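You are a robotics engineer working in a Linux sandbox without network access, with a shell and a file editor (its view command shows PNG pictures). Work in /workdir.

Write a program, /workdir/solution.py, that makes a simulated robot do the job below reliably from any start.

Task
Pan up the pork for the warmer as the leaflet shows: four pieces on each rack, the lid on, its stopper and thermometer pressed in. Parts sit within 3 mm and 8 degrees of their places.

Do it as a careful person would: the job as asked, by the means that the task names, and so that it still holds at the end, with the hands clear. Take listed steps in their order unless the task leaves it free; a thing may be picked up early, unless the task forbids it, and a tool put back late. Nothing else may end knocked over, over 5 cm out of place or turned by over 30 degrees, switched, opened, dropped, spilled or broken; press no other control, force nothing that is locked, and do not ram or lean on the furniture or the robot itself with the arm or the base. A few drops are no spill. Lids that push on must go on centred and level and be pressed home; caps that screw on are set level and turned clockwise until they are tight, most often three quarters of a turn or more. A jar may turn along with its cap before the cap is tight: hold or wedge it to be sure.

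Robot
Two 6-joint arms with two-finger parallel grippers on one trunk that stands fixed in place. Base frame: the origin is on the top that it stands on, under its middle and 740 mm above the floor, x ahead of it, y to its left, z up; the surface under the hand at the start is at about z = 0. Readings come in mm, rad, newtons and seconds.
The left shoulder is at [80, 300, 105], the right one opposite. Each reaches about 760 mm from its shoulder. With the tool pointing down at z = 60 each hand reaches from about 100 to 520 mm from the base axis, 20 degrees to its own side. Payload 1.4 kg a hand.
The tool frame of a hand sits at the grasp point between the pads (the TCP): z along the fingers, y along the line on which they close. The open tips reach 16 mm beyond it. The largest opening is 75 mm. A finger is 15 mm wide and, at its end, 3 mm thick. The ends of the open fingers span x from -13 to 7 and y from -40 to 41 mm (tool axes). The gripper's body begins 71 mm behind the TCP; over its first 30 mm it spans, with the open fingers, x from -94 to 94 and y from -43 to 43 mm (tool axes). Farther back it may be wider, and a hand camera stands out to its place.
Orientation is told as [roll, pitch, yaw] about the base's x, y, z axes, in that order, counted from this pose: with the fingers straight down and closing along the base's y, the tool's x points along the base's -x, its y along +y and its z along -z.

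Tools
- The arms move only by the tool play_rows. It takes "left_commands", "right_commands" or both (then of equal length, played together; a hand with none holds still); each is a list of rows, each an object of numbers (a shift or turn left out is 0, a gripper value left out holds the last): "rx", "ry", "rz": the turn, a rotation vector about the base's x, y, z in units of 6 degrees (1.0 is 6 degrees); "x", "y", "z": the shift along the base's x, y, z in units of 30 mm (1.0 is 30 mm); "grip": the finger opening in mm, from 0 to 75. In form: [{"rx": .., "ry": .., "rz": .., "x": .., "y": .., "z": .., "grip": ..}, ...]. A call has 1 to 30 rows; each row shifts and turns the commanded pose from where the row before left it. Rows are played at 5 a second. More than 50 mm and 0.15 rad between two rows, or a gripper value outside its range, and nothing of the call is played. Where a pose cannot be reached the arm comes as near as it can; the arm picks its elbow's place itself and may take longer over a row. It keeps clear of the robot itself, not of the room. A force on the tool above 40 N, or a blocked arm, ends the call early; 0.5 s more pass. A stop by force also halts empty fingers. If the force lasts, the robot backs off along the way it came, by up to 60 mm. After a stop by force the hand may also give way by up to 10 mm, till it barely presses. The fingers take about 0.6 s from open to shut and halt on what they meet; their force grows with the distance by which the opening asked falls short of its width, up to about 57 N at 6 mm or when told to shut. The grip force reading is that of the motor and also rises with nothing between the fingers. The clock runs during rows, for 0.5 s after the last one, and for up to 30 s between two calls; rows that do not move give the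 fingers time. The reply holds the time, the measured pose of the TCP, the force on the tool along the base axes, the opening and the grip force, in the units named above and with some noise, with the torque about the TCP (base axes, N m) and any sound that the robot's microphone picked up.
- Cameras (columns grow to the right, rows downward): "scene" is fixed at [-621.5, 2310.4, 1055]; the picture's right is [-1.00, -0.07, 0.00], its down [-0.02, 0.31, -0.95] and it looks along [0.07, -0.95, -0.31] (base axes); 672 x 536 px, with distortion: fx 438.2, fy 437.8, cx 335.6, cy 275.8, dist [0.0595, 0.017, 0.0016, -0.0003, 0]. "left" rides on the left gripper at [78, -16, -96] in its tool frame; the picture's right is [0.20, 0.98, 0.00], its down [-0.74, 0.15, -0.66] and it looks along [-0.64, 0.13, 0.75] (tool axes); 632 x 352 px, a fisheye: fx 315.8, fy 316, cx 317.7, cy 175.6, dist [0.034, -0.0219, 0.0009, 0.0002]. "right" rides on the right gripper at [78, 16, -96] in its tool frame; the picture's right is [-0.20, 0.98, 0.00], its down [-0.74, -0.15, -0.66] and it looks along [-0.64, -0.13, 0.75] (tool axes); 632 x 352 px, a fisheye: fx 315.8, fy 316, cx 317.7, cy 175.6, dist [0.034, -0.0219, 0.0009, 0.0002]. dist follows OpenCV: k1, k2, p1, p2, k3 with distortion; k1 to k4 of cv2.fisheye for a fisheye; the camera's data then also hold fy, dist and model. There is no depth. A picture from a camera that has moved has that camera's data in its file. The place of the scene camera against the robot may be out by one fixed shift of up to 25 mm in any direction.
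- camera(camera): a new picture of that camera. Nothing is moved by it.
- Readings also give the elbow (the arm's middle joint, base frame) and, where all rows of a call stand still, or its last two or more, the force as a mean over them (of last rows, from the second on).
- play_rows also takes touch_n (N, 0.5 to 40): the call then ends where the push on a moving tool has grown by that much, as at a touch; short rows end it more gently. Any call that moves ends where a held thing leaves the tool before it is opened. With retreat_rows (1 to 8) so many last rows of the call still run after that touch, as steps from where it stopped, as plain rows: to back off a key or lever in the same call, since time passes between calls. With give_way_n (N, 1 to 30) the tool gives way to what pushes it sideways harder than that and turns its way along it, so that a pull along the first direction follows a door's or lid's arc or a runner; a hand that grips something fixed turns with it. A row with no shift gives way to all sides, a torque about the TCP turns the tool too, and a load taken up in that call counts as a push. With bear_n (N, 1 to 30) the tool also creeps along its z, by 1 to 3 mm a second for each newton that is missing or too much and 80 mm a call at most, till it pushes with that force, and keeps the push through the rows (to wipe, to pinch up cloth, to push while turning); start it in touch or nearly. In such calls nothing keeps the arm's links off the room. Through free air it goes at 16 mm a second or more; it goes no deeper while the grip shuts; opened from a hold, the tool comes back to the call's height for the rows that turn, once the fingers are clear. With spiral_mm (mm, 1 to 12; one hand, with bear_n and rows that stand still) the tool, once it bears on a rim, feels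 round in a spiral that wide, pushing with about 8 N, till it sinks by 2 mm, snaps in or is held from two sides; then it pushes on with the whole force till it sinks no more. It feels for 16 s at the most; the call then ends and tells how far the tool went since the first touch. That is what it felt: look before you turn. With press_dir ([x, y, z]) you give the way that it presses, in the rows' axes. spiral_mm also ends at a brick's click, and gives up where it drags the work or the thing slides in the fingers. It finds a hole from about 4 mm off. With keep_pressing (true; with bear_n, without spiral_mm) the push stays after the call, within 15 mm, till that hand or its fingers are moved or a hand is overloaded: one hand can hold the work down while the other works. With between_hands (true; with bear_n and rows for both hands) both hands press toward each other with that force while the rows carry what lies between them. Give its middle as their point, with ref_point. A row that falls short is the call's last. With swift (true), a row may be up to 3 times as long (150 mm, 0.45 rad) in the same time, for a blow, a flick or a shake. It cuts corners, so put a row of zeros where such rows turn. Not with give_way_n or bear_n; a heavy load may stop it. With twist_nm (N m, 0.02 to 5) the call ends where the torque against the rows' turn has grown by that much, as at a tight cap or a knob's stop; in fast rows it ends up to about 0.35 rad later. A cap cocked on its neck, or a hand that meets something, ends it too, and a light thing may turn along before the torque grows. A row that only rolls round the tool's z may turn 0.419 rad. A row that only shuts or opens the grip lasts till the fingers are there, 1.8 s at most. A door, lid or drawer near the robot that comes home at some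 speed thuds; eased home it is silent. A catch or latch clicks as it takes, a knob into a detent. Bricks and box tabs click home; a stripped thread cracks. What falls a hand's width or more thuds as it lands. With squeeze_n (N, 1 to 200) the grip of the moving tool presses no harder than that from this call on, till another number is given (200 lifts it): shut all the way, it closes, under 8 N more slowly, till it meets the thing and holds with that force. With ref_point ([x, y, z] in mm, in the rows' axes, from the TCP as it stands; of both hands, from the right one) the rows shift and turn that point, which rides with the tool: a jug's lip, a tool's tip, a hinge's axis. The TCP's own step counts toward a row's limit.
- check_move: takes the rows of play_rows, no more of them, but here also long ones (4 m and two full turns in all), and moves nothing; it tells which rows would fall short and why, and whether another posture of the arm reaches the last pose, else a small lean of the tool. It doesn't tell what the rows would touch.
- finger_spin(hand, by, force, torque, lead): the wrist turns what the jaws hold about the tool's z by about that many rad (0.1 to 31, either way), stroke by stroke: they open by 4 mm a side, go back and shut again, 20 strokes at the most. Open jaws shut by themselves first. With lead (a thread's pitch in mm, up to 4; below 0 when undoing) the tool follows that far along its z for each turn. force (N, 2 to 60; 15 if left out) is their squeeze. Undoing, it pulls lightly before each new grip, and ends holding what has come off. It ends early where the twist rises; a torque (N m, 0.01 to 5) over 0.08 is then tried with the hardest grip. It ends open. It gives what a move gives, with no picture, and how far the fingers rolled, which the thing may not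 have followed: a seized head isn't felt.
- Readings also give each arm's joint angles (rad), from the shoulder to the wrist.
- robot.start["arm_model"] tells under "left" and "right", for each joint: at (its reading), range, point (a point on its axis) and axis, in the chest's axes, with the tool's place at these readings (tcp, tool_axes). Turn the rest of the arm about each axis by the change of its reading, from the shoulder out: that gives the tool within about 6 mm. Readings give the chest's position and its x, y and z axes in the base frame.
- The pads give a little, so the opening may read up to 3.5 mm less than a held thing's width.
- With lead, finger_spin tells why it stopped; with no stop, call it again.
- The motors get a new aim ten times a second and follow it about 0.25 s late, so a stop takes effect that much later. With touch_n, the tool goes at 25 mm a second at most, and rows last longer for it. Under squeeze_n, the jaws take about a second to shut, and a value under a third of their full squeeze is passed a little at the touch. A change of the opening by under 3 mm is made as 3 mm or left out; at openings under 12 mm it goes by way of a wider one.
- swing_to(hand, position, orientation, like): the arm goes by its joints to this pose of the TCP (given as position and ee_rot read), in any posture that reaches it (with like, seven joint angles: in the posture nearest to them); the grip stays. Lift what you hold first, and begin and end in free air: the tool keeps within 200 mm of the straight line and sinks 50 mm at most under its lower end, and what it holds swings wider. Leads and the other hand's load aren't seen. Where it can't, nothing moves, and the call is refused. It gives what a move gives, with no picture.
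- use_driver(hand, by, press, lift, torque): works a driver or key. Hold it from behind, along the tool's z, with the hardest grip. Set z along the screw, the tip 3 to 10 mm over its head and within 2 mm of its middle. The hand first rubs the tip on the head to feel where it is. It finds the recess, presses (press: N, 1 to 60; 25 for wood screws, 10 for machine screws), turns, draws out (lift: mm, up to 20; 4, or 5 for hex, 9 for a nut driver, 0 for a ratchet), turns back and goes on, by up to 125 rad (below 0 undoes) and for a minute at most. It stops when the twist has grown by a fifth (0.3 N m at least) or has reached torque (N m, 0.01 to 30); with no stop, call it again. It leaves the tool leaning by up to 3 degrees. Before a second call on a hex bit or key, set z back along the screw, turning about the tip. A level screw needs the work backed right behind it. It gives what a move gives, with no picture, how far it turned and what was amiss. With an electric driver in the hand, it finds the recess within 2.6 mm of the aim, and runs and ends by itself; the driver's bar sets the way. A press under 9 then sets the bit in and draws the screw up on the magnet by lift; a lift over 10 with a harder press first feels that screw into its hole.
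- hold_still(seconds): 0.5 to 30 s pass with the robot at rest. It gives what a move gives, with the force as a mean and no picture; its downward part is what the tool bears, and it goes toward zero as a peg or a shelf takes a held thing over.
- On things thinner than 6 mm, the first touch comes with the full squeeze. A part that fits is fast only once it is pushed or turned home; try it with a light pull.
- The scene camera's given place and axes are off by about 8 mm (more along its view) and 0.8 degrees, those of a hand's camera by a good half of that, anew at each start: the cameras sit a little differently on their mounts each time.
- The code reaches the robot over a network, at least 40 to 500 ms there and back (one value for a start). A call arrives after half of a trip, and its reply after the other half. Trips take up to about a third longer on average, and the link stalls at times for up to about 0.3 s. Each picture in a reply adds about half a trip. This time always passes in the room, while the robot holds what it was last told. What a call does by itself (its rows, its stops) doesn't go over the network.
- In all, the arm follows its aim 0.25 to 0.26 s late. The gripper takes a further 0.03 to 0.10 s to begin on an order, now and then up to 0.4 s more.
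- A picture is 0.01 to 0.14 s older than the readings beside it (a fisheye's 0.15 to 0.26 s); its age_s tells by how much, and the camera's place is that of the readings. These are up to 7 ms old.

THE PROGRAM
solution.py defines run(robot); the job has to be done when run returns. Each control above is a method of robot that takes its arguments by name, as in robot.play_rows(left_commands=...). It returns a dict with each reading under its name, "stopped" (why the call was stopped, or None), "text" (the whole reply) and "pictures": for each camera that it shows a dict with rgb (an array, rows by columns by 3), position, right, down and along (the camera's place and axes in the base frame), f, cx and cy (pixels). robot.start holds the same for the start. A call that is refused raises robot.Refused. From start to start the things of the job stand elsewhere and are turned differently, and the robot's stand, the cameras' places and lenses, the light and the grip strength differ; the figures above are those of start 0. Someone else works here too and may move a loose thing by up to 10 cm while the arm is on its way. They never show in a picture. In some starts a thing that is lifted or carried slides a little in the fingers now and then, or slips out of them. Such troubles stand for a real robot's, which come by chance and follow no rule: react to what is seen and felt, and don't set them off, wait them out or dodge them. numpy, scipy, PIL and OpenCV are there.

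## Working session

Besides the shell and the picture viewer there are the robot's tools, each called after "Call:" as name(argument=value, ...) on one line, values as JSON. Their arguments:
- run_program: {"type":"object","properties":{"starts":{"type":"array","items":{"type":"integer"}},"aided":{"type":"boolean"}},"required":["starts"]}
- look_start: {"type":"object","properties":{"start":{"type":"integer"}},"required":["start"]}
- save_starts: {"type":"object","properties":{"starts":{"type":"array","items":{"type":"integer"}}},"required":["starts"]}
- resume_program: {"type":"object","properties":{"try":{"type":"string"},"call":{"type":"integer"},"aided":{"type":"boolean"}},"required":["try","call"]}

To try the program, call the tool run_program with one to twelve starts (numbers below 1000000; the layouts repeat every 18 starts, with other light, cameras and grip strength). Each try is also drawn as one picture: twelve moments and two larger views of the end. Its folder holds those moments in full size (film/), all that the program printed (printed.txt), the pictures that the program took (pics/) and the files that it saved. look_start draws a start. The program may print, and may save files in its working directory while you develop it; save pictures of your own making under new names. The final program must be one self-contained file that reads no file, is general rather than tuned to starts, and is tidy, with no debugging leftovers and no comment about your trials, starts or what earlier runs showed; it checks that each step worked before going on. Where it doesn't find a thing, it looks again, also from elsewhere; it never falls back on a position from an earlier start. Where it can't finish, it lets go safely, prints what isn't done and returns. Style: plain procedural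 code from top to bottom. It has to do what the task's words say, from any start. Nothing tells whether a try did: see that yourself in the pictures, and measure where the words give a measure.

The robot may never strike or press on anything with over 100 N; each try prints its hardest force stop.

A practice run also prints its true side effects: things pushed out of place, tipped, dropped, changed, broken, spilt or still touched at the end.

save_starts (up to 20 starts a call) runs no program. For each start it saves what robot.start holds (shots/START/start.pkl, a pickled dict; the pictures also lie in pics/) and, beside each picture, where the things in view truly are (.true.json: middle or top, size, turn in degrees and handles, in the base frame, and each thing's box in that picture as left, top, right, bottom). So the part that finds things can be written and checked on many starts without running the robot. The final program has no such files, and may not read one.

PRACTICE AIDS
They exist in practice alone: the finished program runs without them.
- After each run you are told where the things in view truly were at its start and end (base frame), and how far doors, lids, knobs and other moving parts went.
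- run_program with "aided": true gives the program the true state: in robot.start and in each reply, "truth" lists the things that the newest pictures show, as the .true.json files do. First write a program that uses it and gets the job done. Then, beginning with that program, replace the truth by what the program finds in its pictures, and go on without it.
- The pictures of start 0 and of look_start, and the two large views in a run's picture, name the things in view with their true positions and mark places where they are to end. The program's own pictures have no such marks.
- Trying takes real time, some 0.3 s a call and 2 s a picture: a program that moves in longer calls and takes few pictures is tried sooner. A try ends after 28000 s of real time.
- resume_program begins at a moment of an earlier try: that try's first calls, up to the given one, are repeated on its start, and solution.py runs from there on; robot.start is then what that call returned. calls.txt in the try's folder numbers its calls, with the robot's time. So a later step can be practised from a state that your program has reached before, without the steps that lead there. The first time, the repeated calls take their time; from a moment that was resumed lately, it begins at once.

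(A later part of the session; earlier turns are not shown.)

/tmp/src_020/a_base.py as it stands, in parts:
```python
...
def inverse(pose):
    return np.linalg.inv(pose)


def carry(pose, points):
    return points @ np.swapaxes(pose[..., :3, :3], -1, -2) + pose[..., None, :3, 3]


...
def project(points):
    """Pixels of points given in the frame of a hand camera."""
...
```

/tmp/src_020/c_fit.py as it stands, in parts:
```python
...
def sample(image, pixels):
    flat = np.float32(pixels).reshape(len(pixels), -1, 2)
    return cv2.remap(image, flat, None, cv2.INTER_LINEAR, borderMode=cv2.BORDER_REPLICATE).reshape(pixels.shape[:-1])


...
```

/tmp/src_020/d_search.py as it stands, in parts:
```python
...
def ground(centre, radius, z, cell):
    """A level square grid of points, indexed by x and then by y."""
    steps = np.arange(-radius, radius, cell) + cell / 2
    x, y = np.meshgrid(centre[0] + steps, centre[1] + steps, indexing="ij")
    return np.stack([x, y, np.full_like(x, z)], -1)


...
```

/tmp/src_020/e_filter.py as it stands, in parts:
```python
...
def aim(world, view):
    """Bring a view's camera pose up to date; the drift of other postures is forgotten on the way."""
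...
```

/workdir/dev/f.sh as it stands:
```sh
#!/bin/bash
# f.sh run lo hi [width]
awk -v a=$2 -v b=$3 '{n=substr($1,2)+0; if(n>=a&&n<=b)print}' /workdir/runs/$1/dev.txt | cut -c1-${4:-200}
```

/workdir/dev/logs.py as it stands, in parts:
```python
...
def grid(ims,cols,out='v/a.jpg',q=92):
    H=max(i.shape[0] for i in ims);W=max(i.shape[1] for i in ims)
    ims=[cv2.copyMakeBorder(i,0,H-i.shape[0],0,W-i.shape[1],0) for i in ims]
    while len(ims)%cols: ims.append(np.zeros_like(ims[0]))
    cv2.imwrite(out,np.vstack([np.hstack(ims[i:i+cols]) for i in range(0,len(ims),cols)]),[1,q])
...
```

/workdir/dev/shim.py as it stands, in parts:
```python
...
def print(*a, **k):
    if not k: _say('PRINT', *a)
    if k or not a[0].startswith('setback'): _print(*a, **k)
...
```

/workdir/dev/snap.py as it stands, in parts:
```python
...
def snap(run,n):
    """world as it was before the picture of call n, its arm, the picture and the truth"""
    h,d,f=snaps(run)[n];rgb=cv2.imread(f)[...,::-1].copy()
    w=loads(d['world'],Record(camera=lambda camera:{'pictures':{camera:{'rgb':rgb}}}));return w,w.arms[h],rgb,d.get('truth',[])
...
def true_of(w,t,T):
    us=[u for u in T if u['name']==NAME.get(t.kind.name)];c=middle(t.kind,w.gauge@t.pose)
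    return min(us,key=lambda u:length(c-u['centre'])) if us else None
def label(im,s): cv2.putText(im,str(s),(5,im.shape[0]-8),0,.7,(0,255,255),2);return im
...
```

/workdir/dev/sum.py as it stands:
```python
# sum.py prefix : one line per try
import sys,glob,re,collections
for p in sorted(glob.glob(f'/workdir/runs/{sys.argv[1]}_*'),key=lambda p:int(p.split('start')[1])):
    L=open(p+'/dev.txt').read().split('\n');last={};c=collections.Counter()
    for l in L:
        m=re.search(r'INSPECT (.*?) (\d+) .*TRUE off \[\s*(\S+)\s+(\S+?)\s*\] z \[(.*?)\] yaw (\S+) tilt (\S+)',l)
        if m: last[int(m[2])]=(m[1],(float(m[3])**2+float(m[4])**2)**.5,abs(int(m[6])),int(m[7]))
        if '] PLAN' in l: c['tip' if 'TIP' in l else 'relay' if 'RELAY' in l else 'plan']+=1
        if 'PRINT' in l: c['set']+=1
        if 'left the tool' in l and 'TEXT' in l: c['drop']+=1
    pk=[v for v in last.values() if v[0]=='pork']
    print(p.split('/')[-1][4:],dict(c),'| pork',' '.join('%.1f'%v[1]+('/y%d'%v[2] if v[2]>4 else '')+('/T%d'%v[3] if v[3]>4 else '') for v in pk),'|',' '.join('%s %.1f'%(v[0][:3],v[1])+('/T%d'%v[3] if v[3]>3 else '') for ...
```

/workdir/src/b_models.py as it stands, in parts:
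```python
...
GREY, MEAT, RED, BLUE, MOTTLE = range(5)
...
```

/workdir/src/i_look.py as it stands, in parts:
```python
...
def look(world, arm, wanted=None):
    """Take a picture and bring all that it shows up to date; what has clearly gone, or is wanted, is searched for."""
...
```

Call:
run_program(starts=[54,55,56,57,58,59,60,61,62,63,64,65], aided=true)

```text
start 54: the program ran to its end; ended at 1806 s after 1064 calls; force stops 0; side effects: none; picture: runs/021_start54/film.png
truly, at the start (base frame, mm): small roaster pan middle [322.0, 311.0, 30.0], turned 178.0 degrees; low pan rack middle [93.0, 589.0, 21.0], turned 66.0 degrees; tall pan rack middle [427.0, 593.0, 47.0], turned -95.0 degrees; pork piece middle [273.0, 111.0, 20.0], turned 32.0 degrees; pork piece middle [232.0, -60.0, 38.0], turned 20.0 degrees; pork piece middle [328.0, -310.0, 20.0], turned 170.0 degrees; pork piece middle [406.0, -16.0, 38.0], turned 124.0 degrees; pork piece middle [630.0, -56.0, 20.0], turned 136.0 degrees; pork piece middle [469.0, -287.0, 29.0], turned -88.0 degrees; pork piece middle [219.0, -235.0, 38.0], turned -117.0 degrees; pork piece middle [535.0, -161.0, 20.0], turned -12.0 degrees; domed pan lid middle [635.0, 196.0, 57.0], turned 81.0 degrees; vent stopper middle [394.0, -203.0, 33.0], turned 7.0 degrees; pan thermometer middle [537.0, -70.0, 23.0], turned -90.0 degrees; cooling grate middle [342.0, -100.0, 9.0], turned -90.0 degrees; leaflet middle [648.0, 627.0, 133.0], turned -87.0 degrees
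truly, at the end (base frame, mm): small roaster pan middle [322.0, 311.0, 30.0], turned 178.0 degrees; domed pan lid middle [322.0, 312.0, 112.0], turned 178.0 degrees; vent stopper middle [396.0, 310.0, 140.0], turned 57.0 degrees; pan thermometer middle [249.0, 314.0, 131.0], turned -3.0 degrees

start 55: the program ran to its end; ended at 2202 s after 1165 calls; force stops 0; side effects: none; picture: runs/021_start55/film.png
truly, at the start (base frame, mm): small roaster pan middle [317.0, 250.0, 30.0], turned -90.0 degrees; low pan rack middle [176.0, 571.0, 21.0], turned 155.0 degrees; tall pan rack middle [437.0, 587.0, 47.0], turned -88.0 degrees; pork piece middle [180.0, 18.0, 20.0], turned -90.0 degrees; pork piece middle [274.0, -62.0, 38.0], turned -4.0 degrees; pork piece middle [401.0, -198.0, 38.0], turned -146.0 degrees; pork piece middle [231.0, -313.0, 22.0], turned -23.0 degrees; pork piece middle [385.0, 43.0, 38.0], turned -17.0 degrees; pork piece middle [634.0, 5.0, 20.0], turned -145.0 degrees; pork piece middle [397.0, -99.0, 38.0], turned 9.0 degrees; pork piece middle [359.0, -311.0, 20.0], turned -96.0 degrees; domed pan lid middle [596.0, 309.0, 57.0], turned -179.0 degrees; vent stopper middle [507.0, -172.0, 15.0], turned -7.0 degrees; pan thermometer middle [572.0, 112.0, 19.0], turned 47.0 degrees; cooling grate middle [342.0, -100.0, 9.0], turned -90.0 degrees; leaflet middle [631.0, 645.0, 133.0], turned -91.0 degrees
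truly, at the end (base frame, mm): small roaster pan middle [317.0, 250.0, 30.0], turned -90.0 degrees; domed pan lid middle [317.0, 249.0, 112.0], turned 90.0 degrees; vent stopper middle [317.0, 175.0, 140.0], turned -46.0 degrees; pan thermometer middle [329.0, 318.0, 153.0], turned -76.0 degrees; cooling grate middle [340.0, -100.0, 9.0], turned -89.0 degrees
dev cap

start 56: the program ran to its end; ended at 1302 s after 732 calls; force stops 0; side effects: none; picture: runs/021_start56/film.png
truly, at the start (base frame, mm): small roaster pan middle [231.0, 231.0, 30.0], turned -89.0 degrees; low pan rack middle [161.0, 592.0, 21.0], turned 101.0 degrees; tall pan rack middle [356.0, 559.0, 47.0], turned -86.0 degrees; pork piece middle [226.0, 16.0, 38.0], turned 3.0 degrees; pork piece middle [121.0, -15.0, 20.0], turned -97.0 degrees; pork piece middle [364.0, -295.0, 20.0], turned -31.0 degrees; pork piece middle [193.0, -193.0, 38.0], turned -33.0 degrees; pork piece middle [362.0, 15.0, 38.0], turned -3.0 degrees; pork piece middle [573.0, -45.0, 20.0], turned 138.0 degrees; pork piece middle [361.0, -137.0, 38.0], turned 0.0 degrees; pork piece middle [361.0, -213.0, 38.0], turned 3.0 degrees; domed pan lid middle [542.0, 223.0, 57.0], turned -17.0 degrees; vent stopper middle [516.0, 34.0, 15.0], turned 171.0 degrees; pan thermometer middle [569.0, -146.0, 19.0], turned 153.0 degrees; cooling grate middle [293.0, -98.0, 9.0], turned -90.0 degrees; leaflet middle [587.0, 615.0, 133.0], turned -87.0 degrees
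truly, at the end (base frame, mm): small roaster pan middle [231.0, 231.0, 30.0], turned -89.0 degrees; domed pan lid middle [231.0, 230.0, 112.0], turned -89.0 degrees; vent stopper middle [230.0, 304.0, 140.0], turned -58.0 degrees; pan thermometer middle [233.0, 157.0, 131.0], turned 136.0 degrees

start 57: the program ran to its end; ended at 1845 s after 1009 calls; force stops 0; side effects: none; picture: runs/021_start57/film.png
truly, at the start (base frame, mm): small roaster pan middle [335.0, 254.0, 30.0], turned -91.0 degrees; low pan rack middle [180.0, 555.0, 21.0], turned -176.0 degrees; tall pan rack middle [432.0, 616.0, 47.0], turned -91.0 degrees; pork piece middle [304.0, -1.0, 38.0], turned -45.0 degrees; pork piece middle [255.0, -124.0, 38.0], turned 53.0 degrees; pork piece middle [268.0, -290.0, 20.0], turned 174.0 degrees; pork piece middle [274.0, -214.0, 38.0], turned -2.0 degrees; pork piece middle [409.0, -304.0, 20.0], turned -9.0 degrees; pork piece middle [184.0, 94.0, 20.0], turned 93.0 degrees; pork piece middle [410.0, -138.0, 38.0], turned 0.0 degrees; pork piece middle [534.0, -223.0, 20.0], turned 132.0 degrees; domed pan lid middle [549.0, 248.0, 57.0], turned -86.0 degrees; vent stopper middle [411.0, 36.0, 33.0], turned -29.0 degrees; pan thermometer middle [719.0, -25.0, 19.0], turned -122.0 degrees; cooling grate middle [342.0, -100.0, 9.0], turned -90.0 degrees; leaflet middle [663.0, 645.0, 133.0], turned -91.0 degrees
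truly, at the end (base frame, mm): small roaster pan middle [336.0, 254.0, 30.0], turned -91.0 degrees; domed pan lid middle [338.0, 255.0, 112.0], turned -91.0 degrees; pan thermometer middle [337.0, 181.0, 132.0], turned 132.0 degrees

start 58: the program ran to its end; ended at 1116 s after 635 calls; force stops 0; side effects: none; picture: runs/021_start58/film.png
truly, at the start (base frame, mm): small roaster pan middle [318.0, 266.0, 30.0], turned -92.0 degrees; low pan rack middle [205.0, 690.0, 21.0], turned -110.0 degrees; tall pan rack middle [432.0, 593.0, 47.0], turned -82.0 degrees; pork piece middle [256.0, 10.0, 38.0], turned 9.0 degrees; pork piece middle [264.0, -65.0, 38.0], turned 2.0 degrees; pork piece middle [158.0, -42.0, 20.0], turned -90.0 degrees; pork piece middle [253.0, -211.0, 38.0], turned -179.0 degrees; pork piece middle [391.0, 25.0, 38.0], turned 3.0 degrees; pork piece middle [399.0, -51.0, 38.0], turned 10.0 degrees; pork piece middle [419.0, -156.0, 38.0], turned 151.0 degrees; pork piece middle [385.0, -306.0, 20.0], turned -8.0 degrees; domed pan lid middle [534.0, 250.0, 57.0], turned -93.0 degrees; vent stopper middle [612.0, 28.0, 15.0], turned -97.0 degrees; pan thermometer middle [660.0, -154.0, 19.0], turned -102.0 degrees; cooling grate middle [335.0, -96.0, 9.0], turned -84.0 degrees; leaflet middle [661.0, 640.0, 133.0], turned -90.0 degrees
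truly, at the end (base frame, mm): small roaster pan middle [318.0, 266.0, 30.0], turned -92.0 degrees; domed pan lid middle [318.0, 264.0, 112.0], turned -92.0 degrees; vent stopper middle [320.0, 338.0, 140.0], turned -99.0 degrees; pan thermometer middle [316.0, 191.0, 131.0], turned -3.0 degrees

start 59: the program ran to its end; ended at 1371 s after 791 calls; force stops 0; side effects: none; picture: runs/021_start59/film.png
truly, at the start (base frame, mm): small roaster pan middle [317.0, 250.0, 30.0], turned -90.0 degrees; low pan rack middle [105.0, 583.0, 21.0], turned -137.0 degrees; tall pan rack middle [425.0, 565.0, 47.0], turned -88.0 degrees; pork piece middle [181.0, 221.0, 20.0], turned -94.0 degrees; pork piece middle [179.0, -59.0, 30.0], turned 9.0 degrees; pork piece middle [185.0, -155.0, 29.0], turned -132.0 degrees; pork piece middle [250.0, -289.0, 20.0], turned 176.0 degrees; pork piece middle [394.0, 19.0, 38.0], turned -113.0 degrees; pork piece middle [448.0, -157.0, 38.0], turned 103.0 degrees; pork piece middle [275.0, 37.0, 38.0], turned 175.0 degrees; pork piece middle [538.0, -198.0, 20.0], turned -87.0 degrees; domed pan lid middle [542.0, 253.0, 57.0], turned -90.0 degrees; vent stopper middle [379.0, -218.0, 33.0], turned 10.0 degrees; pan thermometer middle [544.0, 45.0, 19.0], turned -158.0 degrees; cooling grate middle [342.0, -100.0, 9.0], turned -90.0 degrees; leaflet middle [660.0, 642.0, 133.0], turned -88.0 degrees
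truly, at the end (base frame, mm): small roaster pan middle [317.0, 250.0, 30.0], turned -90.0 degrees; domed pan lid middle [318.0, 247.0, 112.0], turned -90.0 degrees; pan thermometer middle [319.0, 174.0, 131.0], turned -159.0 degrees

start 60: the program ran to its end; ended at 1759 s after 942 calls; force stops 0; side effects: none; picture: runs/021_start60/film.png
truly, at the start (base frame, mm): small roaster pan middle [285.0, 257.0, 30.0], turned -78.0 degrees; low pan rack middle [230.0, 601.0, 21.0], turned 87.0 degrees; tall pan rack middle [427.0, 618.0, 47.0], turned -85.0 degrees; pork piece middle [167.0, 22.0, 27.0], turned 28.0 degrees; pork piece middle [286.0, -150.0, 38.0], turned -106.0 degrees; pork piece middle [574.0, -187.0, 20.0], turned -111.0 degrees; pork piece middle [219.0, -304.0, 22.0], turned -19.0 degrees; pork piece middle [410.0, 14.0, 38.0], turned -3.0 degrees; pork piece middle [410.0, -62.0, 38.0], turned 4.0 degrees; pork piece middle [445.0, -293.0, 20.0], turned 11.0 degrees; pork piece middle [427.0, -190.0, 38.0], turned 133.0 degrees; domed pan lid middle [567.0, 234.0, 57.0], turned -88.0 degrees; vent stopper middle [605.0, -57.0, 15.0], turned 28.0 degrees; pan thermometer middle [613.0, 30.0, 19.0], turned -106.0 degrees; cooling grate middle [342.0, -100.0, 9.0], turned -90.0 degrees; leaflet middle [648.0, 646.0, 133.0], turned -92.0 degrees
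truly, at the end (base frame, mm): small roaster pan middle [285.0, 257.0, 30.0], turned -78.0 degrees; domed pan lid middle [287.0, 256.0, 112.0], turned -77.0 degrees; vent stopper middle [270.0, 328.0, 140.0], turned -59.0 degrees; pan thermometer middle [304.0, 185.0, 131.0], turned -153.0 degrees

start 61: the program ran to its end; ended at 1608 s after 1029 calls; force stops 0; side effects: none; picture: runs/021_start61/film.png
truly, at the start (base frame, mm): small roaster pan middle [328.0, 248.0, 30.0], turned -90.0 degrees; low pan rack middle [150.0, 534.0, 21.0], turned -24.0 degrees; tall pan rack middle [462.0, 580.0, 47.0], turned 85.0 degrees; pork piece middle [233.0, -293.0, 20.0], turned 174.0 degrees; pork piece middle [573.0, -158.0, 20.0], turned -176.0 degrees; pork piece middle [274.0, -214.0, 38.0], turned -2.0 degrees; pork piece middle [525.0, 64.0, 22.0], turned 1.0 degrees; pork piece middle [410.0, -62.0, 38.0], turned 4.0 degrees; pork piece middle [237.0, -109.0, 38.0], turned -138.0 degrees; pork piece middle [459.0, -186.0, 38.0], turned 51.0 degrees; domed pan lid middle [613.0, 174.0, 57.0], turned 1.0 degrees; vent stopper middle [588.0, -56.0, 15.0], turned -167.0 degrees; pan thermometer middle [327.0, -293.0, 19.0], turned -173.0 degrees; cooling grate middle [342.0, -100.0, 9.0], turned -90.0 degrees; leaflet middle [661.0, 640.0, 133.0], turned -90.0 degrees
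truly, at the end (base frame, mm): small roaster pan middle [328.0, 248.0, 30.0], turned -90.0 degrees; domed pan lid middle [326.0, 248.0, 112.0], turned -90.0 degrees; vent stopper middle [326.0, 321.0, 140.0], turned -177.0 degrees; pan thermometer middle [327.0, 174.0, 131.0], turned -172.0 degrees

start 62: the program ran to its end; ended at 1408 s after 874 calls; force stops 0; side effects: none; picture: runs/021_start62/film.png
truly, at the start (base frame, mm): small roaster pan middle [294.0, 256.0, 30.0], turned -90.0 degrees; low pan rack middle [164.0, 559.0, 21.0], turned 23.0 degrees; tall pan rack middle [429.0, 578.0, 47.0], turned -92.0 degrees; pork piece middle [274.0, 14.0, 38.0], turned 3.0 degrees; pork piece middle [169.0, -97.0, 20.0], turned -67.0 degrees; pork piece middle [274.0, -138.0, 38.0], turned 2.0 degrees; pork piece middle [262.0, -281.0, 20.0], turned 178.0 degrees; pork piece middle [610.0, 9.0, 20.0], turned 72.0 degrees; pork piece middle [444.0, -63.0, 38.0], turned 58.0 degrees; pork piece middle [436.0, -309.0, 20.0], turned 93.0 degrees; pork piece middle [420.0, -164.0, 38.0], turned -177.0 degrees; domed pan lid middle [587.0, 206.0, 57.0], turned -9.0 degrees; vent stopper middle [597.0, -90.0, 15.0], turned 36.0 degrees; pan thermometer middle [573.0, -183.0, 19.0], turned -170.0 degrees; cooling grate middle [342.0, -100.0, 9.0], turned -90.0 degrees; leaflet middle [642.0, 607.0, 133.0], turned -95.0 degrees
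truly, at the end (base frame, mm): small roaster pan middle [294.0, 256.0, 30.0], turned -90.0 degrees; domed pan lid middle [293.0, 257.0, 112.0], turned -89.0 degrees; vent stopper middle [293.0, 330.0, 140.0], turned 166.0 degrees; pan thermometer middle [294.0, 183.0, 131.0], turned -30.0 degrees

start 63: the program ran to its end; ended at 1657 s after 1016 calls; force stops 0; side effects: none; picture: runs/021_start63/film.png
truly, at the start (base frame, mm): small roaster pan middle [199.0, 43.0, 30.0], turned 88.0 degrees; low pan rack middle [189.0, 378.0, 21.0], turned -91.0 degrees; tall pan rack middle [466.0, 420.0, 47.0], turned -84.0 degrees; pork piece middle [256.0, -197.0, 38.0], turned -10.0 degrees; pork piece middle [227.0, -321.0, 38.0], turned -10.0 degrees; pork piece middle [555.0, -407.0, 20.0], turned 35.0 degrees; pork piece middle [191.0, -505.0, 22.0], turned 171.0 degrees; pork piece middle [368.0, -72.0, 20.0], turned 66.0 degrees; pork piece middle [370.0, -302.0, 38.0], turned -9.0 degrees; pork piece middle [353.0, -376.0, 38.0], turned -13.0 degrees; pork piece middle [335.0, -450.0, 38.0], turned -10.0 degrees; domed pan lid middle [614.0, 27.0, 57.0], turned -178.0 degrees; vent stopper middle [418.0, 113.0, 15.0], turned 156.0 degrees; pan thermometer middle [555.0, -314.0, 19.0], turned 123.0 degrees; cooling grate middle [295.0, -324.0, 9.0], turned -103.0 degrees; leaflet middle [668.0, 446.0, 133.0], turned -90.0 degrees
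truly, at the end (base frame, mm): small roaster pan middle [199.0, 43.0, 30.0], turned 88.0 degrees; domed pan lid middle [201.0, 43.0, 112.0], turned -91.0 degrees; vent stopper middle [203.0, 117.0, 140.0], turned 175.0 degrees; pan thermometer middle [200.0, -30.0, 131.0], turned -119.0 degrees; cooling grate middle [295.0, -324.0, 9.0], turned -103.0 degrees

start 64: the program ran to its end; ended at 2201 s after 1034 calls; force stops 0; side effects: pork gauge is still touched; picture: runs/021_start64/film.png
truly, at the start (base frame, mm): small roaster pan middle [243.0, 173.0, 30.0], turned 93.0 degrees; low pan rack middle [118.0, 561.0, 21.0], turned -135.0 degrees; tall pan rack middle [437.0, 485.0, 47.0], turned -90.0 degrees; pork piece middle [531.0, -279.0, 20.0], turned 155.0 degrees; pork piece middle [303.0, -409.0, 20.0], turned -45.0 degrees; pork piece middle [164.0, -228.0, 24.0], turned 56.0 degrees; pork piece middle [410.0, -86.0, 38.0], turned -3.0 degrees; pork piece middle [410.0, -162.0, 38.0], turned 4.0 degrees; pork piece middle [387.0, -274.0, 38.0], turned -91.0 degrees; pork piece middle [429.0, -393.0, 20.0], turned 43.0 degrees; domed pan lid middle [560.0, 108.0, 57.0], turned 15.0 degrees; vent stopper middle [630.0, -116.0, 15.0], turned -165.0 degrees; pan thermometer middle [616.0, -177.0, 19.0], turned 132.0 degrees; cooling grate middle [342.0, -200.0, 9.0], turned -90.0 degrees; leaflet middle [636.0, 493.0, 133.0], turned -93.0 degrees
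truly, at the end (base frame, mm): small roaster pan middle [243.0, 173.0, 30.0], turned 93.0 degrees; pork piece middle [244.0, 70.0, 85.0], turned -178.0 degrees; domed pan lid middle [242.0, 171.0, 112.0], turned -87.0 degrees; vent stopper middle [238.0, 245.0, 140.0], turned -62.0 degrees; pan thermometer middle [246.0, 98.0, 138.0], turned -164.0 degrees; cooling grate middle [342.0, -198.0, 9.0], turned -90.0 degrees
dev cap

start 65: the program ran to its end; ended at 1288 s after 804 calls; force stops 0; side effects: none; picture: runs/021_start65/film.png
truly, at the start (base frame, mm): small roaster pan middle [175.0, -4.0, 30.0], turned 96.0 degrees; low pan rack middle [227.0, 361.0, 21.0], turned -82.0 degrees; tall pan rack middle [446.0, 297.0, 47.0], turned -84.0 degrees; pork piece middle [285.0, -607.0, 20.0], turned -32.0 degrees; pork piece middle [194.0, -258.0, 32.0], turned 10.0 degrees; pork piece middle [600.0, -453.0, 20.0], turned -122.0 degrees; pork piece middle [274.0, -514.0, 38.0], turned -2.0 degrees; pork piece middle [410.0, -286.0, 38.0], turned -3.0 degrees; pork piece middle [257.0, -371.0, 38.0], turned 177.0 degrees; pork piece middle [453.0, -161.0, 20.0], turned -126.0 degrees; pork piece middle [456.0, -587.0, 29.0], turned -89.0 degrees; domed pan lid middle [637.0, -63.0, 57.0], turned 77.0 degrees; vent stopper middle [359.0, -217.0, 15.0], turned -55.0 degrees; pan thermometer middle [605.0, -285.0, 19.0], turned 43.0 degrees; cooling grate middle [342.0, -400.0, 9.0], turned -90.0 degrees; leaflet middle [655.0, 344.0, 133.0], turned -90.0 degrees
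truly, at the end (base frame, mm): small roaster pan middle [172.0, -3.0, 30.0], turned 97.0 degrees; low pan rack middle [172.0, -4.0, 25.0], turned 97.0 degrees; tall pan rack middle [173.0, -3.0, 51.0], turned -83.0 degrees; pork piece middle [184.0, -106.0, 85.0], turned 7.0 degrees; pork piece middle [160.0, 100.0, 33.0], turned -173.0 degrees; pork piece middle [160.0, 101.0, 85.0], turned 7.0 degrees; pork piece middle [167.0, 37.0, 33.0], turned -173.0 degrees; pork piece middle [177.0, -44.0, 33.0], turned 8.0 degrees; pork piece middle [177.0, -42.0, 85.0], turned -174.0 degrees; pork piece middle [167.0, 37.0, 85.0], turned 7.0 degrees; domed pan lid middle [172.0, 0.0, 112.0], turned 96.0 degrees; vent stopper middle [180.0, -74.0, 140.0], turned -97.0 degrees; cooling grate middle [342.0, -400.0, 9.0], turned -90.0 degrees
```

```bash
cd /workdir; python3 dev/sum.py 021; for s in 54 55 56 57 58 59 60 61 62 63 64 65; do echo "== $s"; grep -h "PRINT" runs/021_start$s/dev.txt | sed 's/stopped in row [0-9]* ([a-z ]*): //' | cut -c1-130 | sed 's/PRINT setback: //' | head -30; done
```

```text
start54 {'plan': 27, 'relay': 5, 'tip': 8} | pork 0.4 1.2 0.3 0.3 4.1 2.6 2.0 1.2 | low 1.4 tal 1.4 lid 1.0 sto 0.4 the 1.7 | 1064 1806s]  2697 s, cpu 182 s
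start55 {'plan': 51, 'drop': 2, 'set': 9, 'relay': 7, 'tip': 4} | pork 1.7 1.1 1.2 0.3 0.3 1.0 1.0 2.4/T180 | low 0.0 tal 1.0 lid 1.0 sto 0.5 the 13.1/T168 | 1166 2202s]  3156 s, cpu 391 s
start56 {'plan': 17, 'relay': 4, 'tip': 5} | pork 0.7 1.5 0.3 0.4 0.4 3.3 0.6 0.7 | low 1.4 tal 0.0 lid 1.0 sto 0.6 the 0.9 | 732 1302s]  2158 s, cpu 240 s
start57 {'plan': 19, 'relay': 31, 'set': 31, 'tip': 6} | pork 0.4 0.9 1.7 0.4 1.0 0.5 1.0 0.4 | low 1.0 tal 0.0 lid 2.2 sto 1.1 the 0.5 | 1009 1845s]  2884 s, cpu 284 s
start58 {'plan': 16, 'relay': 2, 'tip': 3} | pork 1.2 1.6 1.9 2.3 0.8 1.0 3.7 0.3 | low 1.0 tal 1.4 lid 2.0 sto 1.4 the 0.9 | 635 1116s]  1931 s, cpu 136 s
start59 {'plan': 20, 'set': 1, 'relay': 4, 'tip': 4} | pork 1.0 1.0 2.3 1.7 2.0 1.2 1.6 1.4 | low 0.0 tal 1.4 lid 3.2 sto 0.7 the 1.4 | 791 1371s]  2240 s, cpu 154 s
start60 {'plan': 22, 'relay': 6, 'tip': 8, 'set': 1} | pork 1.2 0.4 1.8 1.7 1.0 0.3 0.2 2.0/T180 | low 0.0 tal 1.0 lid 2.2 sto 1.1 the 1.5 | 942 1759s]  2580 s, cpu 186 s
start61 {'plan': 26, 'relay': 5, 'tip': 8} | pork 0.3 0.8 0.2 0.8 0.3 0.8 1.7 0.5 | low 0.0 tal 1.0 lid 2.0 sto 0.6 the 0.9 | 1029 1608s]  2549 s, cpu 220 s
start62 {'plan': 19, 'relay': 7, 'tip': 5} | pork 0.9 0.9 0.3 0.9 2.2 1.4 1.3 0.9 | low 1.0 tal 1.0 lid 1.4 sto 0.6 the 0.8 | 874 1408s]  2305 s, cpu 212 s
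start63 {'relay': 3, 'plan': 28, 'tip': 7, 'set': 1} | pork 1.6 2.7 1.7 1.1 1.5 2.2 0.4/T180 0.0 | low 1.0 tal 1.0 lid 2.0 sto 0.9 the 0.6 | 1016 1657s]  2623 s, cpu 210 s
start64 {'plan': 17, 'relay': 10, 'tip': 14, 'set': 2} | pork 1.0 1.1 1.3 0.9 1.7 0.6 1.0 1.0 | low 1.0 tal 1.0 lid 2.2 sto 1.4 | 1035 2201s]  3026 s, cpu 287 s
start65 {'plan': 20, 'relay': 3, 'tip': 5} | pork 0.3 1.4 0.3 1.3 0.7 0.4 0.8 0.0 | low 1.0 tal 1.0 lid 5.0 sto 1.7 the 0.9 | 804 1288s]  2296 s, cpu 164 s
== 54
== 55
[54 126s] the left arm was stopped: the held thing left the tool; the commanded pose is now the measured one
[55 127s] the left arm was stopped: the held thing left the tool; the commanded pose is now the measured one
[845 1458s] the left arm was stopped: the held thing left the tool; the commanded pose is now the measured one
[909 1602s] the thermometer is not seen before the hand
[1047 1956s] the thermometer is not seen before the hand
[1128 2105s] the thermometer is not seen before the hand
[1141 2151s] the thermometer is not seen before the hand
[1148 2166s] the thermometer is not seen before the hand
[1155 2182s] the thermometer is not seen before the hand
== 56
== 57
[303 516s] the tall rack is not seen before the hand
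[308 530s] the tall rack is not seen before the hand
[313 544s] the tall rack is not seen before the hand
[318 558s] the tall rack is not seen before the hand
[323 571s] the tall rack is not seen before the hand
[328 585s] the tall rack is not seen before the hand
[333 598s] the tall rack is not seen before the hand
[338 610s] the tall rack is not seen before the hand
[343 624s] the tall rack is not seen before the hand
[348 638s] the tall rack is not seen before the hand
[353 650s] the tall rack is not seen before the hand
[358 665s] the tall rack is not seen before the hand
[363 679s] the tall rack is not seen before the hand
[368 694s] the tall rack is not seen before the hand
[373 709s] the tall rack is not seen before the hand
[378 723s] the tall rack is not seen before the hand
[383 737s] the tall rack is not seen before the hand
[388 752s] the tall rack is not seen before the hand
[393 767s] the tall rack is not seen before the hand
[398 782s] the tall rack is not seen before the hand
[403 796s] the tall rack is not seen before the hand
[408 810s] the tall rack is not seen before the hand
[413 824s] the tall rack is not seen before the hand
[418 838s] the tall rack is not seen before the hand
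[423 852s] the tall rack is not seen before the hand
[916 1694s] the fingers did not get round the thermometer
[918 1696s] the left arm fell short of its goal
[925 1705s] the fingers did not get round the thermometer
[927 1707s] the left arm fell short of its goal
[963 1768s] the thermometer has slipped
== 58
== 59
[49 119s] the fingers did not get round the low rack
== 60
[592 1111s] the fingers did not get round the pork
== 61
== 62
== 63
[859 1390s] the lid is not seen before the hand
== 64
[503 1109s] the pork is not seen between the fingers
[512 1128s] the pork is not seen before the hand
== 65
```

```bash
cd /workdir; cat dev/acc.py; python3 dev/acc.py 021 | tail -30; for s in 54 56 58; do echo == $s; grep -h "INSPECT pork.*TRUE" runs/021_start$s/dev.txt | sed 's/err .* => //' | cut -c1-170; done
```

```text
import sys,glob,re,numpy as np
np.set_printoptions(legacy='1.25',precision=1,suppress=True,linewidth=200)
R=[]
for p in sorted(sum([glob.glob(f'/workdir/runs/{a}_*') for a in sys.argv[1:]],[])):
    L=open(p+'/dev.txt').read().split('\n');last={};n={}
    for l in L:
        m=re.search(r'^\[(\d+) .*INSPECT pork (\d+) .*=> err \[(.*?)\].*?/\d+ \[(.*?)\] TRUE off \[(.*?)\] z \[(.*?),',l)
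        if m: i=int(m[2]);n[i]=n.get(i,0)+1;last[i]=[int(p.split('start')[1]),i,int(m[1]),n[i],*map(float,m[3].split()),float(m[4].split()[0]),*map(float,m[5].split()),float(m[6])]
    R+=last.values()
R=np.array(R);d=np.hypot(R[:,8],R[:,9]);print(len(R),'rms off across/along',R[:,8].std().round(2),R[:,9].std().round(2),'est err along/across',R[:,4].std().round(2),R[:,5].std().round(2),'own misfit rms',np.sqrt((R[:,7]**2).mean()).round(2),'inspections',R[:,3].mean())
print('start i call n | est err along across z | own | true across along | z');print(R[d>2.4])
print([(t,(d>t).sum()) for t in(1.5,2,2.5,3,3.5)])
96 rms off across/along 0.64 1.19 est err along/across 1.15 1.49 own misfit rms 1.04 inspections 1.7916666666666667
start i call n | est err along across z | own | true across along | z
[[ 54.    7.  875.    3.    2.2  -0.5   0.5   0.8  -0.8   4.   65. ]
 [ 54.   10.  831.    3.    1.9  -1.9  -0.2   1.5   0.9   2.4  65. ]
 [ 55.   12.  759.    1.   -0.2  -2.8   0.1   1.4  -1.   -2.2  65. ]
 [ 56.   12.  590.    1.   -3.    1.5   0.5   1.3   0.4   3.3  65. ]
 [ 58.   10.  518.    2.    2.   -0.9   0.3   0.8  -0.5  -3.7  65. ]
 [ 63.    9.  325.    2.   -0.5  -1.7  -0.3   1.5   2.1  -1.7  13. ]]
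[(1.5, 26), (2, 11), (2.5, 5), (3, 3), (3.5, 2)]
== 54
[320 581s] INSPECT pork 8 err [ 0.4 -0.4 -0.4] yaw -0.1 tilt 0/0 [4.6 0.1 0.3] TRUE off [-2.3 -2.4] z [13.0, 53.0] yaw 0 tilt 0
[340 610s] INSPECT pork 8 err [ 0.6 -0.2 -0.2] yaw -0.2 tilt 0/0 [2.2 0.1 0. ] TRUE off [-0.4  0.9] z [13.0, 53.0] yaw 0 tilt 0
[360 639s] INSPECT pork 8 err [ 1.1 -0.1 -0.1] yaw 0.7 tilt 0/0 [3.5 0.1 0.1] TRUE off [-1.4 -0.1] z [13.0, 53.0] yaw -1 tilt 0
[380 667s] INSPECT pork 8 err [ 0.7 -1.1 -0. ] yaw -0.5 tilt 0/0 [1.7 0.  0.1] TRUE off [-0.4 -0.2] z [13.0, 53.0] yaw 0 tilt 0
[384 673s] INSPECT pork 9 err [-0.8  2.4 -0.8] yaw -0.1 tilt 0/0 [2.2 0.2 0.3] TRUE off [-0.7  2.1] z [13.0, 53.0] yaw 0 tilt 0
[414 716s] INSPECT pork 9 err [-0.5  1.3 -0.6] yaw -0.2 tilt 0/0 [1.  0.1 0.1] TRUE off [0.3 1.2] z [13.0, 53.0] yaw 0 tilt 0
[418 722s] INSPECT pork 13 err [ 0.9 -2.5 -0.4] yaw -0.3 tilt 0/0 [0.1 0.2 0.2] TRUE off [-0.   0.3] z [13.0, 53.0] yaw 0 tilt 0
[422 728s] INSPECT pork 14 err [ 2.  -3.5 -0.7] yaw -0.1 tilt 0/0 [1.3 0.4 0.3] TRUE off [ 0.  -0.3] z [13.0, 53.0] yaw 0 tilt 0
[757 1322s] INSPECT pork 7 err [ 2.3 -2.7  0.3] yaw 0.3 tilt 0/0 [0.7 0.3 0.4] TRUE off [0.2 4. ] z [65.0, 105.0] yaw 0 tilt 0
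[761 1327s] INSPECT pork 10 err [ 0.9 -1.3 -0. ] yaw -0.3 tilt 0/0 [1.3 0.3 0.1] TRUE off [0.9 2.5] z [65.0, 105.0] yaw 0 tilt 0
[765 1332s] INSPECT pork 11 err [1.6 0.4 0.2] yaw -0.1 tilt 0/0 [4.9 0.3 0.3] TRUE off [1.9 3.8] z [65.0, 105.0] yaw 0 tilt 0
[805 1389s] INSPECT pork 10 err [ 2.  -2.5 -0. ] yaw -0.2 tilt 0/0 [1.8 0.  0.1] TRUE off [1.9 2.4] z [65.0, 105.0] yaw 0 tilt 0
[831 1424s] INSPECT pork 10 err [ 1.9 -1.9 -0.2] yaw -0.0 tilt 0/0 [1.5 0.1 0.3] TRUE off [0.9 2.4] z [65.0, 105.0] yaw 0 tilt 0
[853 1458s] INSPECT pork 7 err [ 3.3 -2.3  0.3] yaw -0.6 tilt 0/0 [2.2 0.2 0.4] TRUE off [0.3 2. ] z [65.0, 105.0] yaw 0 tilt 0
[875 1488s] INSPECT pork 7 err [ 2.2 -0.5  0.5] yaw -0.3 tilt 0/0 [0.8 0.1 0.1] TRUE off [-0.8  4. ] z [65.0, 105.0] yaw 0 tilt 0
[879 1493s] INSPECT pork 11 err [-0.6  1.1  0.4] yaw -0.2 tilt 0/0 [3.1 0.  0.2] TRUE off [ 1.  -0.4] z [65.0, 105.0] yaw 0 tilt 0
[905 1528s] INSPECT pork 11 err [-0.1  0.8  0.4] yaw -0.1 tilt 0/0 [2.3 0.  0.1] TRUE off [1.  1.6] z [65.0, 105.0] yaw 0 tilt 0
[927 1559s] INSPECT pork 11 err [-0.5  0.8  0.3] yaw -0.4 tilt 0/0 [2.8 0.1 0.1] TRUE off [0.9 3.6] z [65.0, 105.0] yaw 0 tilt 0
[949 1589s] INSPECT pork 11 err [-0.7  0.6  0.3] yaw -0.2 tilt 0/0 [2.8 0.1 0.1] TRUE off [1.  1.7] z [65.0, 105.0] yaw 0 tilt 0
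[953 1594s] INSPECT pork 12 err [ 0.1  3.7 -0.2] yaw -0.2 tilt 0/0 [1.4 0.2 0.1] TRUE off [0.6 1. ] z [65.0, 105.0] yaw 0 tilt 0
== 56
[245 442s] INSPECT pork 7 err [ 0.6 -0.1  0.4] yaw -0.2 tilt 0/0 [2.5 0.1 0.2] TRUE off [1.  1.3] z [13.0, 53.0] yaw -0 tilt 0
[268 473s] INSPECT pork 7 err [0.7 0.1 0.4] yaw -0.1 tilt 0/0 [0.5 0.  0.2] TRUE off [-0.  -0.7] z [13.0, 53.0] yaw -0 tilt 0
[272 479s] INSPECT pork 8 err [-0.   0.9  0.4] yaw -0.3 tilt 0/0 [3.5 0.2 0.3] TRUE off [0.7 2.8] z [13.0, 53.0] yaw 0 tilt 0
[294 507s] INSPECT pork 8 err [-0.2  0.9  0.3] yaw -0.2 tilt 0/0 [1.3 0.1 0.2] TRUE off [ 0.7 -1.3] z [13.0, 53.0] yaw 0 tilt 0
[298 512s] INSPECT pork 9 err [0.4 0.3 0.2] yaw -0.1 tilt 0/0 [0.8 0.2 0.1] TRUE off [-0.  -0.3] z [13.0, 53.0] yaw 0 tilt 0
[302 519s] INSPECT pork 11 err [0.8 0.1 0.4] yaw -0.1 tilt 0/0 [2.6 0.1 0.1] TRUE off [0.3 2.6] z [13.0, 53.0] yaw 0 tilt 0
[322 549s] INSPECT pork 11 err [ 1.2 -0.7  0.4] yaw 0.5 tilt 0/0 [0.2 0.1 0.4] TRUE off [0.3 0.3] z [13.0, 53.0] yaw -1 tilt 0
[586 993s] INSPECT pork 10 err [-0.6  0.9  0.3] yaw 1.0 tilt 0/0 [0.5 0.  0.2] TRUE off [-0.  -0.4] z [65.0, 105.0] yaw -1 tilt 0
[590 997s] INSPECT pork 12 err [-3.   1.5  0.5] yaw 0.3 tilt 0/0 [1.3 0.3 0.4] TRUE off [0.4 3.3] z [65.0, 105.0] yaw 0 tilt 0
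[594 1002s] INSPECT pork 13 err [-0.  -0.   0.4] yaw 0.2 tilt 0/0 [1.  0.2 0.3] TRUE off [-0.  -0.6] z [65.0, 105.0] yaw 0 tilt 0
[598 1007s] INSPECT pork 14 err [-1.4  1.   0.2] yaw -0.3 tilt 0/0 [1.1 0.1 0.1] TRUE off [-0.3 -0.6] z [65.0, 105.0] yaw 0 tilt 0
== 58
[185 338s] INSPECT pork 8 err [ 1.4  0.8 -0.1] yaw 0.2 tilt 0/0 [1.8 0.1 0.1] TRUE off [-1.1  2.7] z [13.0, 53.0] yaw -0 tilt 0
[210 373s] INSPECT pork 8 err [ 0.6 -0.1 -0.3] yaw 0.0 tilt 0/0 [0.3 0.  0.2] TRUE off [-1.   0.7] z [13.0, 53.0] yaw -0 tilt 0
[214 378s] INSPECT pork 11 err [ 1.4  0.2 -0.2] yaw -0.7 tilt 0/0 [0.2 0.1 0. ] TRUE off [-1.   1.2] z [13.0, 53.0] yaw 1 tilt 0
[218 383s] INSPECT pork 13 err [-1.2  0.8 -0.2] yaw 0.0 tilt 0/0 [1.6 0.1 0.2] TRUE off [-1.3 -0.2] z [13.0, 53.0] yaw -0 tilt 0
[244 419s] INSPECT pork 13 err [-1.6  0.9 -0. ] yaw 0.2 tilt 0/0 [0.6 0.  0.1] TRUE off [-0.4  1.9] z [13.0, 53.0] yaw -0 tilt 0
[248 424s] INSPECT pork 14 err [ 1.5  0.3 -0.5] yaw 0.2 tilt 0/0 [1.1 0.3 0.1] TRUE off [-0.7  2.2] z [13.0, 53.0] yaw -0 tilt 0
[489 841s] INSPECT pork 7 err [-0.7 -0.6 -0.6] yaw 0.8 tilt 0/0 [0.4 0.2 0.1] TRUE off [-0.4  0.7] z [65.0, 105.0] yaw -1 tilt 0
[493 845s] INSPECT pork 9 err [-0.2 -0.5 -0.5] yaw 0.4 tilt 0/0 [1.  0.3 0.1] TRUE off [-1.   0.3] z [65.0, 105.0] yaw -1 tilt 0
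[497 851s] INSPECT pork 10 err [ 3.  -0.6  0.1] yaw 0.5 tilt 0/0 [3.8 0.2 0.1] TRUE off [ 1.4 -0.5] z [65.0, 105.0] yaw -1 tilt 0
[518 881s] INSPECT pork 10 err [ 2.  -0.9  0.3] yaw 0.5 tilt 0/0 [0.8 0.1 0.1] TRUE off [-0.5 -3.7] z [65.0, 105.0] yaw -1 tilt 0
[522 886s] INSPECT pork 12 err [-0.5 -0.  -0.2] yaw 0.8 tilt 0/0 [0.2 0.4 0.2] TRUE off [ 0.  -0.3] z [65.0, 105.0] yaw -1 tilt 0
```

```bash
cd /workdir; dev/f.sh 021_start54 752 757 170; dev/f.sh 021_start54 870 875 170; dev/f.sh 021_start58 513 518 170; dev/f.sh 021_start56 586 590 170
cat > dev/m1.py <<'E'
# show the measurement of a piece: run call index ...
from snap import *
import sys
ims=[]
for a in sys.argv[1:]:
    run,c,i=a.split(',');w,arm,rgb,T=snap('021_start'+run,int(c));t=w.things[int(i)];v=look(w,arm);aim(w,v)
    g=ground((0,0),64,18,.25)[:,106:-106];px=project(carry(inverse(v.camera)@t.pose,g))
    im=np.dstack([sample(np.float32(rgb[...,k]),px) for k in (2,1,0)]);im=(255*(im/255)**.6).astype(np.uint8)
    m=np.uint8(sample(v.images[MEAT],px)>.5);cs,_=cv2.findContours(m,cv2.RETR_LIST,cv2.CHAIN_APPROX_NONE);cv2.drawContours(im,cs,-1,(0,255,0),1)
    u=true_of(w,t,T);cv2.rectangle(im,(150-92,256-208),(150+92,256+208),(255,255,0),1)
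    eye=(inverse(t.pose)@v.camera)[:3,3];cv2.circle(im,(int(150+4*eye[1]),int(256+4*eye[0])),5,(0,0,255),-1)
    ims.append(label(im,a));print(a,eye.round(),u and u['size'])
grid(ims,4)
E
```

```text
[753 1316s]   look tal:0.3/0.86/1 pan:0.4/0.81/0 | pork True err [ 2.  -2.4  0.3] yaw 0.3 tilt 0/0
[753 1316s] PLACED pork [0.1 0.1 0.4] TRUE off [0.2 3.9] z [65.0, 105.0] yaw 0 tilt 0
[755 1319s]   look tal:0.5/0.88/3 pan:0.6/0.82/2 | pork True err [ 2.  -2.4  0.3] yaw 0.3 tilt 0/0
[755 1319s]   MEASURE [-41.  -1. 226.] [98  0  0  0  0  0  0  2]
[757 1322s]   look tal:0.4/0.77/3 pan:0.5/0.72/1 | pork True err [ 1.5 -2.6  0.3] yaw 0.3 tilt 0/0
[757 1322s]   MEASURE [ 32.   4. 230.] [98  0  0  0  0  0  0  2]
[757 1322s] INSPECT pork 7 err [ 2.  -2.4  0.3] yaw 0.3 tilt 0/0 => err [ 2.3 -2.7  0.3] yaw 0.3 tilt 0/0 [0.7 0.3 0.4] TRUE off [0.2 4. ] z [65.0, 105.0] yaw 0 tilt 0
[871 1483s]   look tal:0.3/0.89/2 pan:0.4/0.82/1 | pork True err [ 2.7 -1.4  0.5] yaw -0.3 tilt 0/0
[871 1483s] PLACED pork [0.2 0.  0.1] TRUE off [-0.8  3.9] z [65.0, 105.0] yaw 0 tilt 0
[873 1486s]   look tal:0.5/0.89/1 pan:0.5/0.77/1 | pork True err [ 2.7 -1.4  0.5] yaw -0.3 tilt 0/0
[873 1486s]   MEASURE [-47.   2. 223.] [98  0  0  0  0  0  0  2]
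[875 1488s]   look tal:0.5/0.82/3 pan:0.5/0.79/2 | pork True err [ 2.1 -1.2  0.5] yaw -0.3 tilt 0/0
[875 1488s]   MEASURE [ 37.  -8. 199.] [98  0  0  0  0  0  0  2]
[875 1488s] INSPECT pork 7 err [ 2.7 -1.4  0.5] yaw -0.3 tilt 0/0 => err [ 2.2 -0.5  0.5] yaw -0.3 tilt 0/0 [0.8 0.1 0.1] TRUE off [-0.8  4. ] z [65.0, 105.0] yaw 0 tilt 
[514 874s]   look tal:0.3/0.73/0 lid:0.5/0.59/1 pan:0.2/0.90/0 | pork True err [ 2.6 -0.7  0.3] yaw 0.5 tilt 0/0
[514 874s] PLACED pork [0.7 0.  0.2] TRUE off [-0.5 -3.8] z [65.0, 105.0] yaw -1 tilt 0
[516 879s]   look tal:0.3/0.84/3 lid:0.2/0.76/1 pan:0.3/0.83/1 | pork True err [ 2.6 -0.7  0.3] yaw 0.5 tilt 0/0
[516 879s]   MEASURE [-27.   0. 192.] [98  0  0  0  0  0  0  2]
[518 881s]   look tal:0.3/0.83/1 lid:0.2/0.65/0 pan:0.4/0.79/0 | pork True err [-0.2 -1.   0.3] yaw 0.5 tilt 0/0
[518 881s]   MEASURE [ 39.   1. 212.] [98  0  0  0  0  0  0  2]
[518 881s] INSPECT pork 10 err [ 2.6 -0.7  0.3] yaw 0.5 tilt 0/0 => err [ 2.  -0.9  0.3] yaw 0.5 tilt 0/0 [0.8 0.1 0.1] TRUE off [-0.5 -3.7] z [65.0, 105.0] yaw -1 tilt 0
[586 993s]   look tal:0.4/0.86/2 lid:0.9/0.78/8 pan:0.4/0.73/2 | pork True err [0.3 1.3 0.3] yaw 1.0 tilt 0/0
[586 993s]   MEASURE [-43.   2. 232.] [97  0  0  0  0  1  0  2]
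[586 993s] INSPECT pork 10 err [-0.3  0.3  0.3] yaw 1.0 tilt 0/0 => err [-0.6  0.9  0.3] yaw 1.0 tilt 0/0 [0.5 0.  0.2] TRUE off [-0.  -0.4] z [65.0, 105.0] yaw -1 tilt 0
[588 995s]   look tal:0.4/0.86/4 lid:0.2/0.81/0 pan:0.4/0.81/2 | pork True err [-3.8  0.1  0.5] yaw 0.3 tilt 0/0
[588 995s]   MEASURE [-45.   4. 229.] [98  0  0  0  0  0  0  2]
[590 997s]   look tal:0.3/0.87/3 lid:0.3/0.71/0 pan:0.3/0.66/0 | pork True err [-3.2  1.4  0.5] yaw 0.3 tilt 0/0
[590 997s]   MEASURE [ 36.   1. 201.] [98  0  0  0  0  0  0  2]
[590 997s] INSPECT pork 12 err [-3.8  0.1  0.5] yaw 0.3 tilt 0/0 => err [-3.   1.5  0.5] yaw 0.3 tilt 0/0 [1.3 0.3 0.4] TRUE off [0.4 3.3] z [65.0, 105.0] yaw 0 tilt 0
```

```bash
cd /workdir; OMP_NUM_THREADS=1 python3 dev/m1.py 54,755,7 54,757,7 54,873,7 54,875,7 58,516,10 58,518,10 56,588,12 56,590,12
```

```text
54,755,7 [-42.  -1. 226.] [101.0, 44.0, 40.0]
54,757,7 [ 33.   4. 230.] [101.0, 44.0, 40.0]
54,873,7 [-48.   2. 223.] [101.0, 44.0, 40.0]
54,875,7 [ 38.  -7. 199.] [101.0, 44.0, 40.0]
58,516,10 [-30.  -0. 192.] [101.0, 44.0, 40.0]
58,518,10 [ 41.   2. 212.] [101.0, 44.0, 40.0]
56,588,12 [-45.   6. 229.] [101.0, 44.0, 40.0]
56,590,12 [ 36.   1. 201.] [101.0, 44.0, 40.0]
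```

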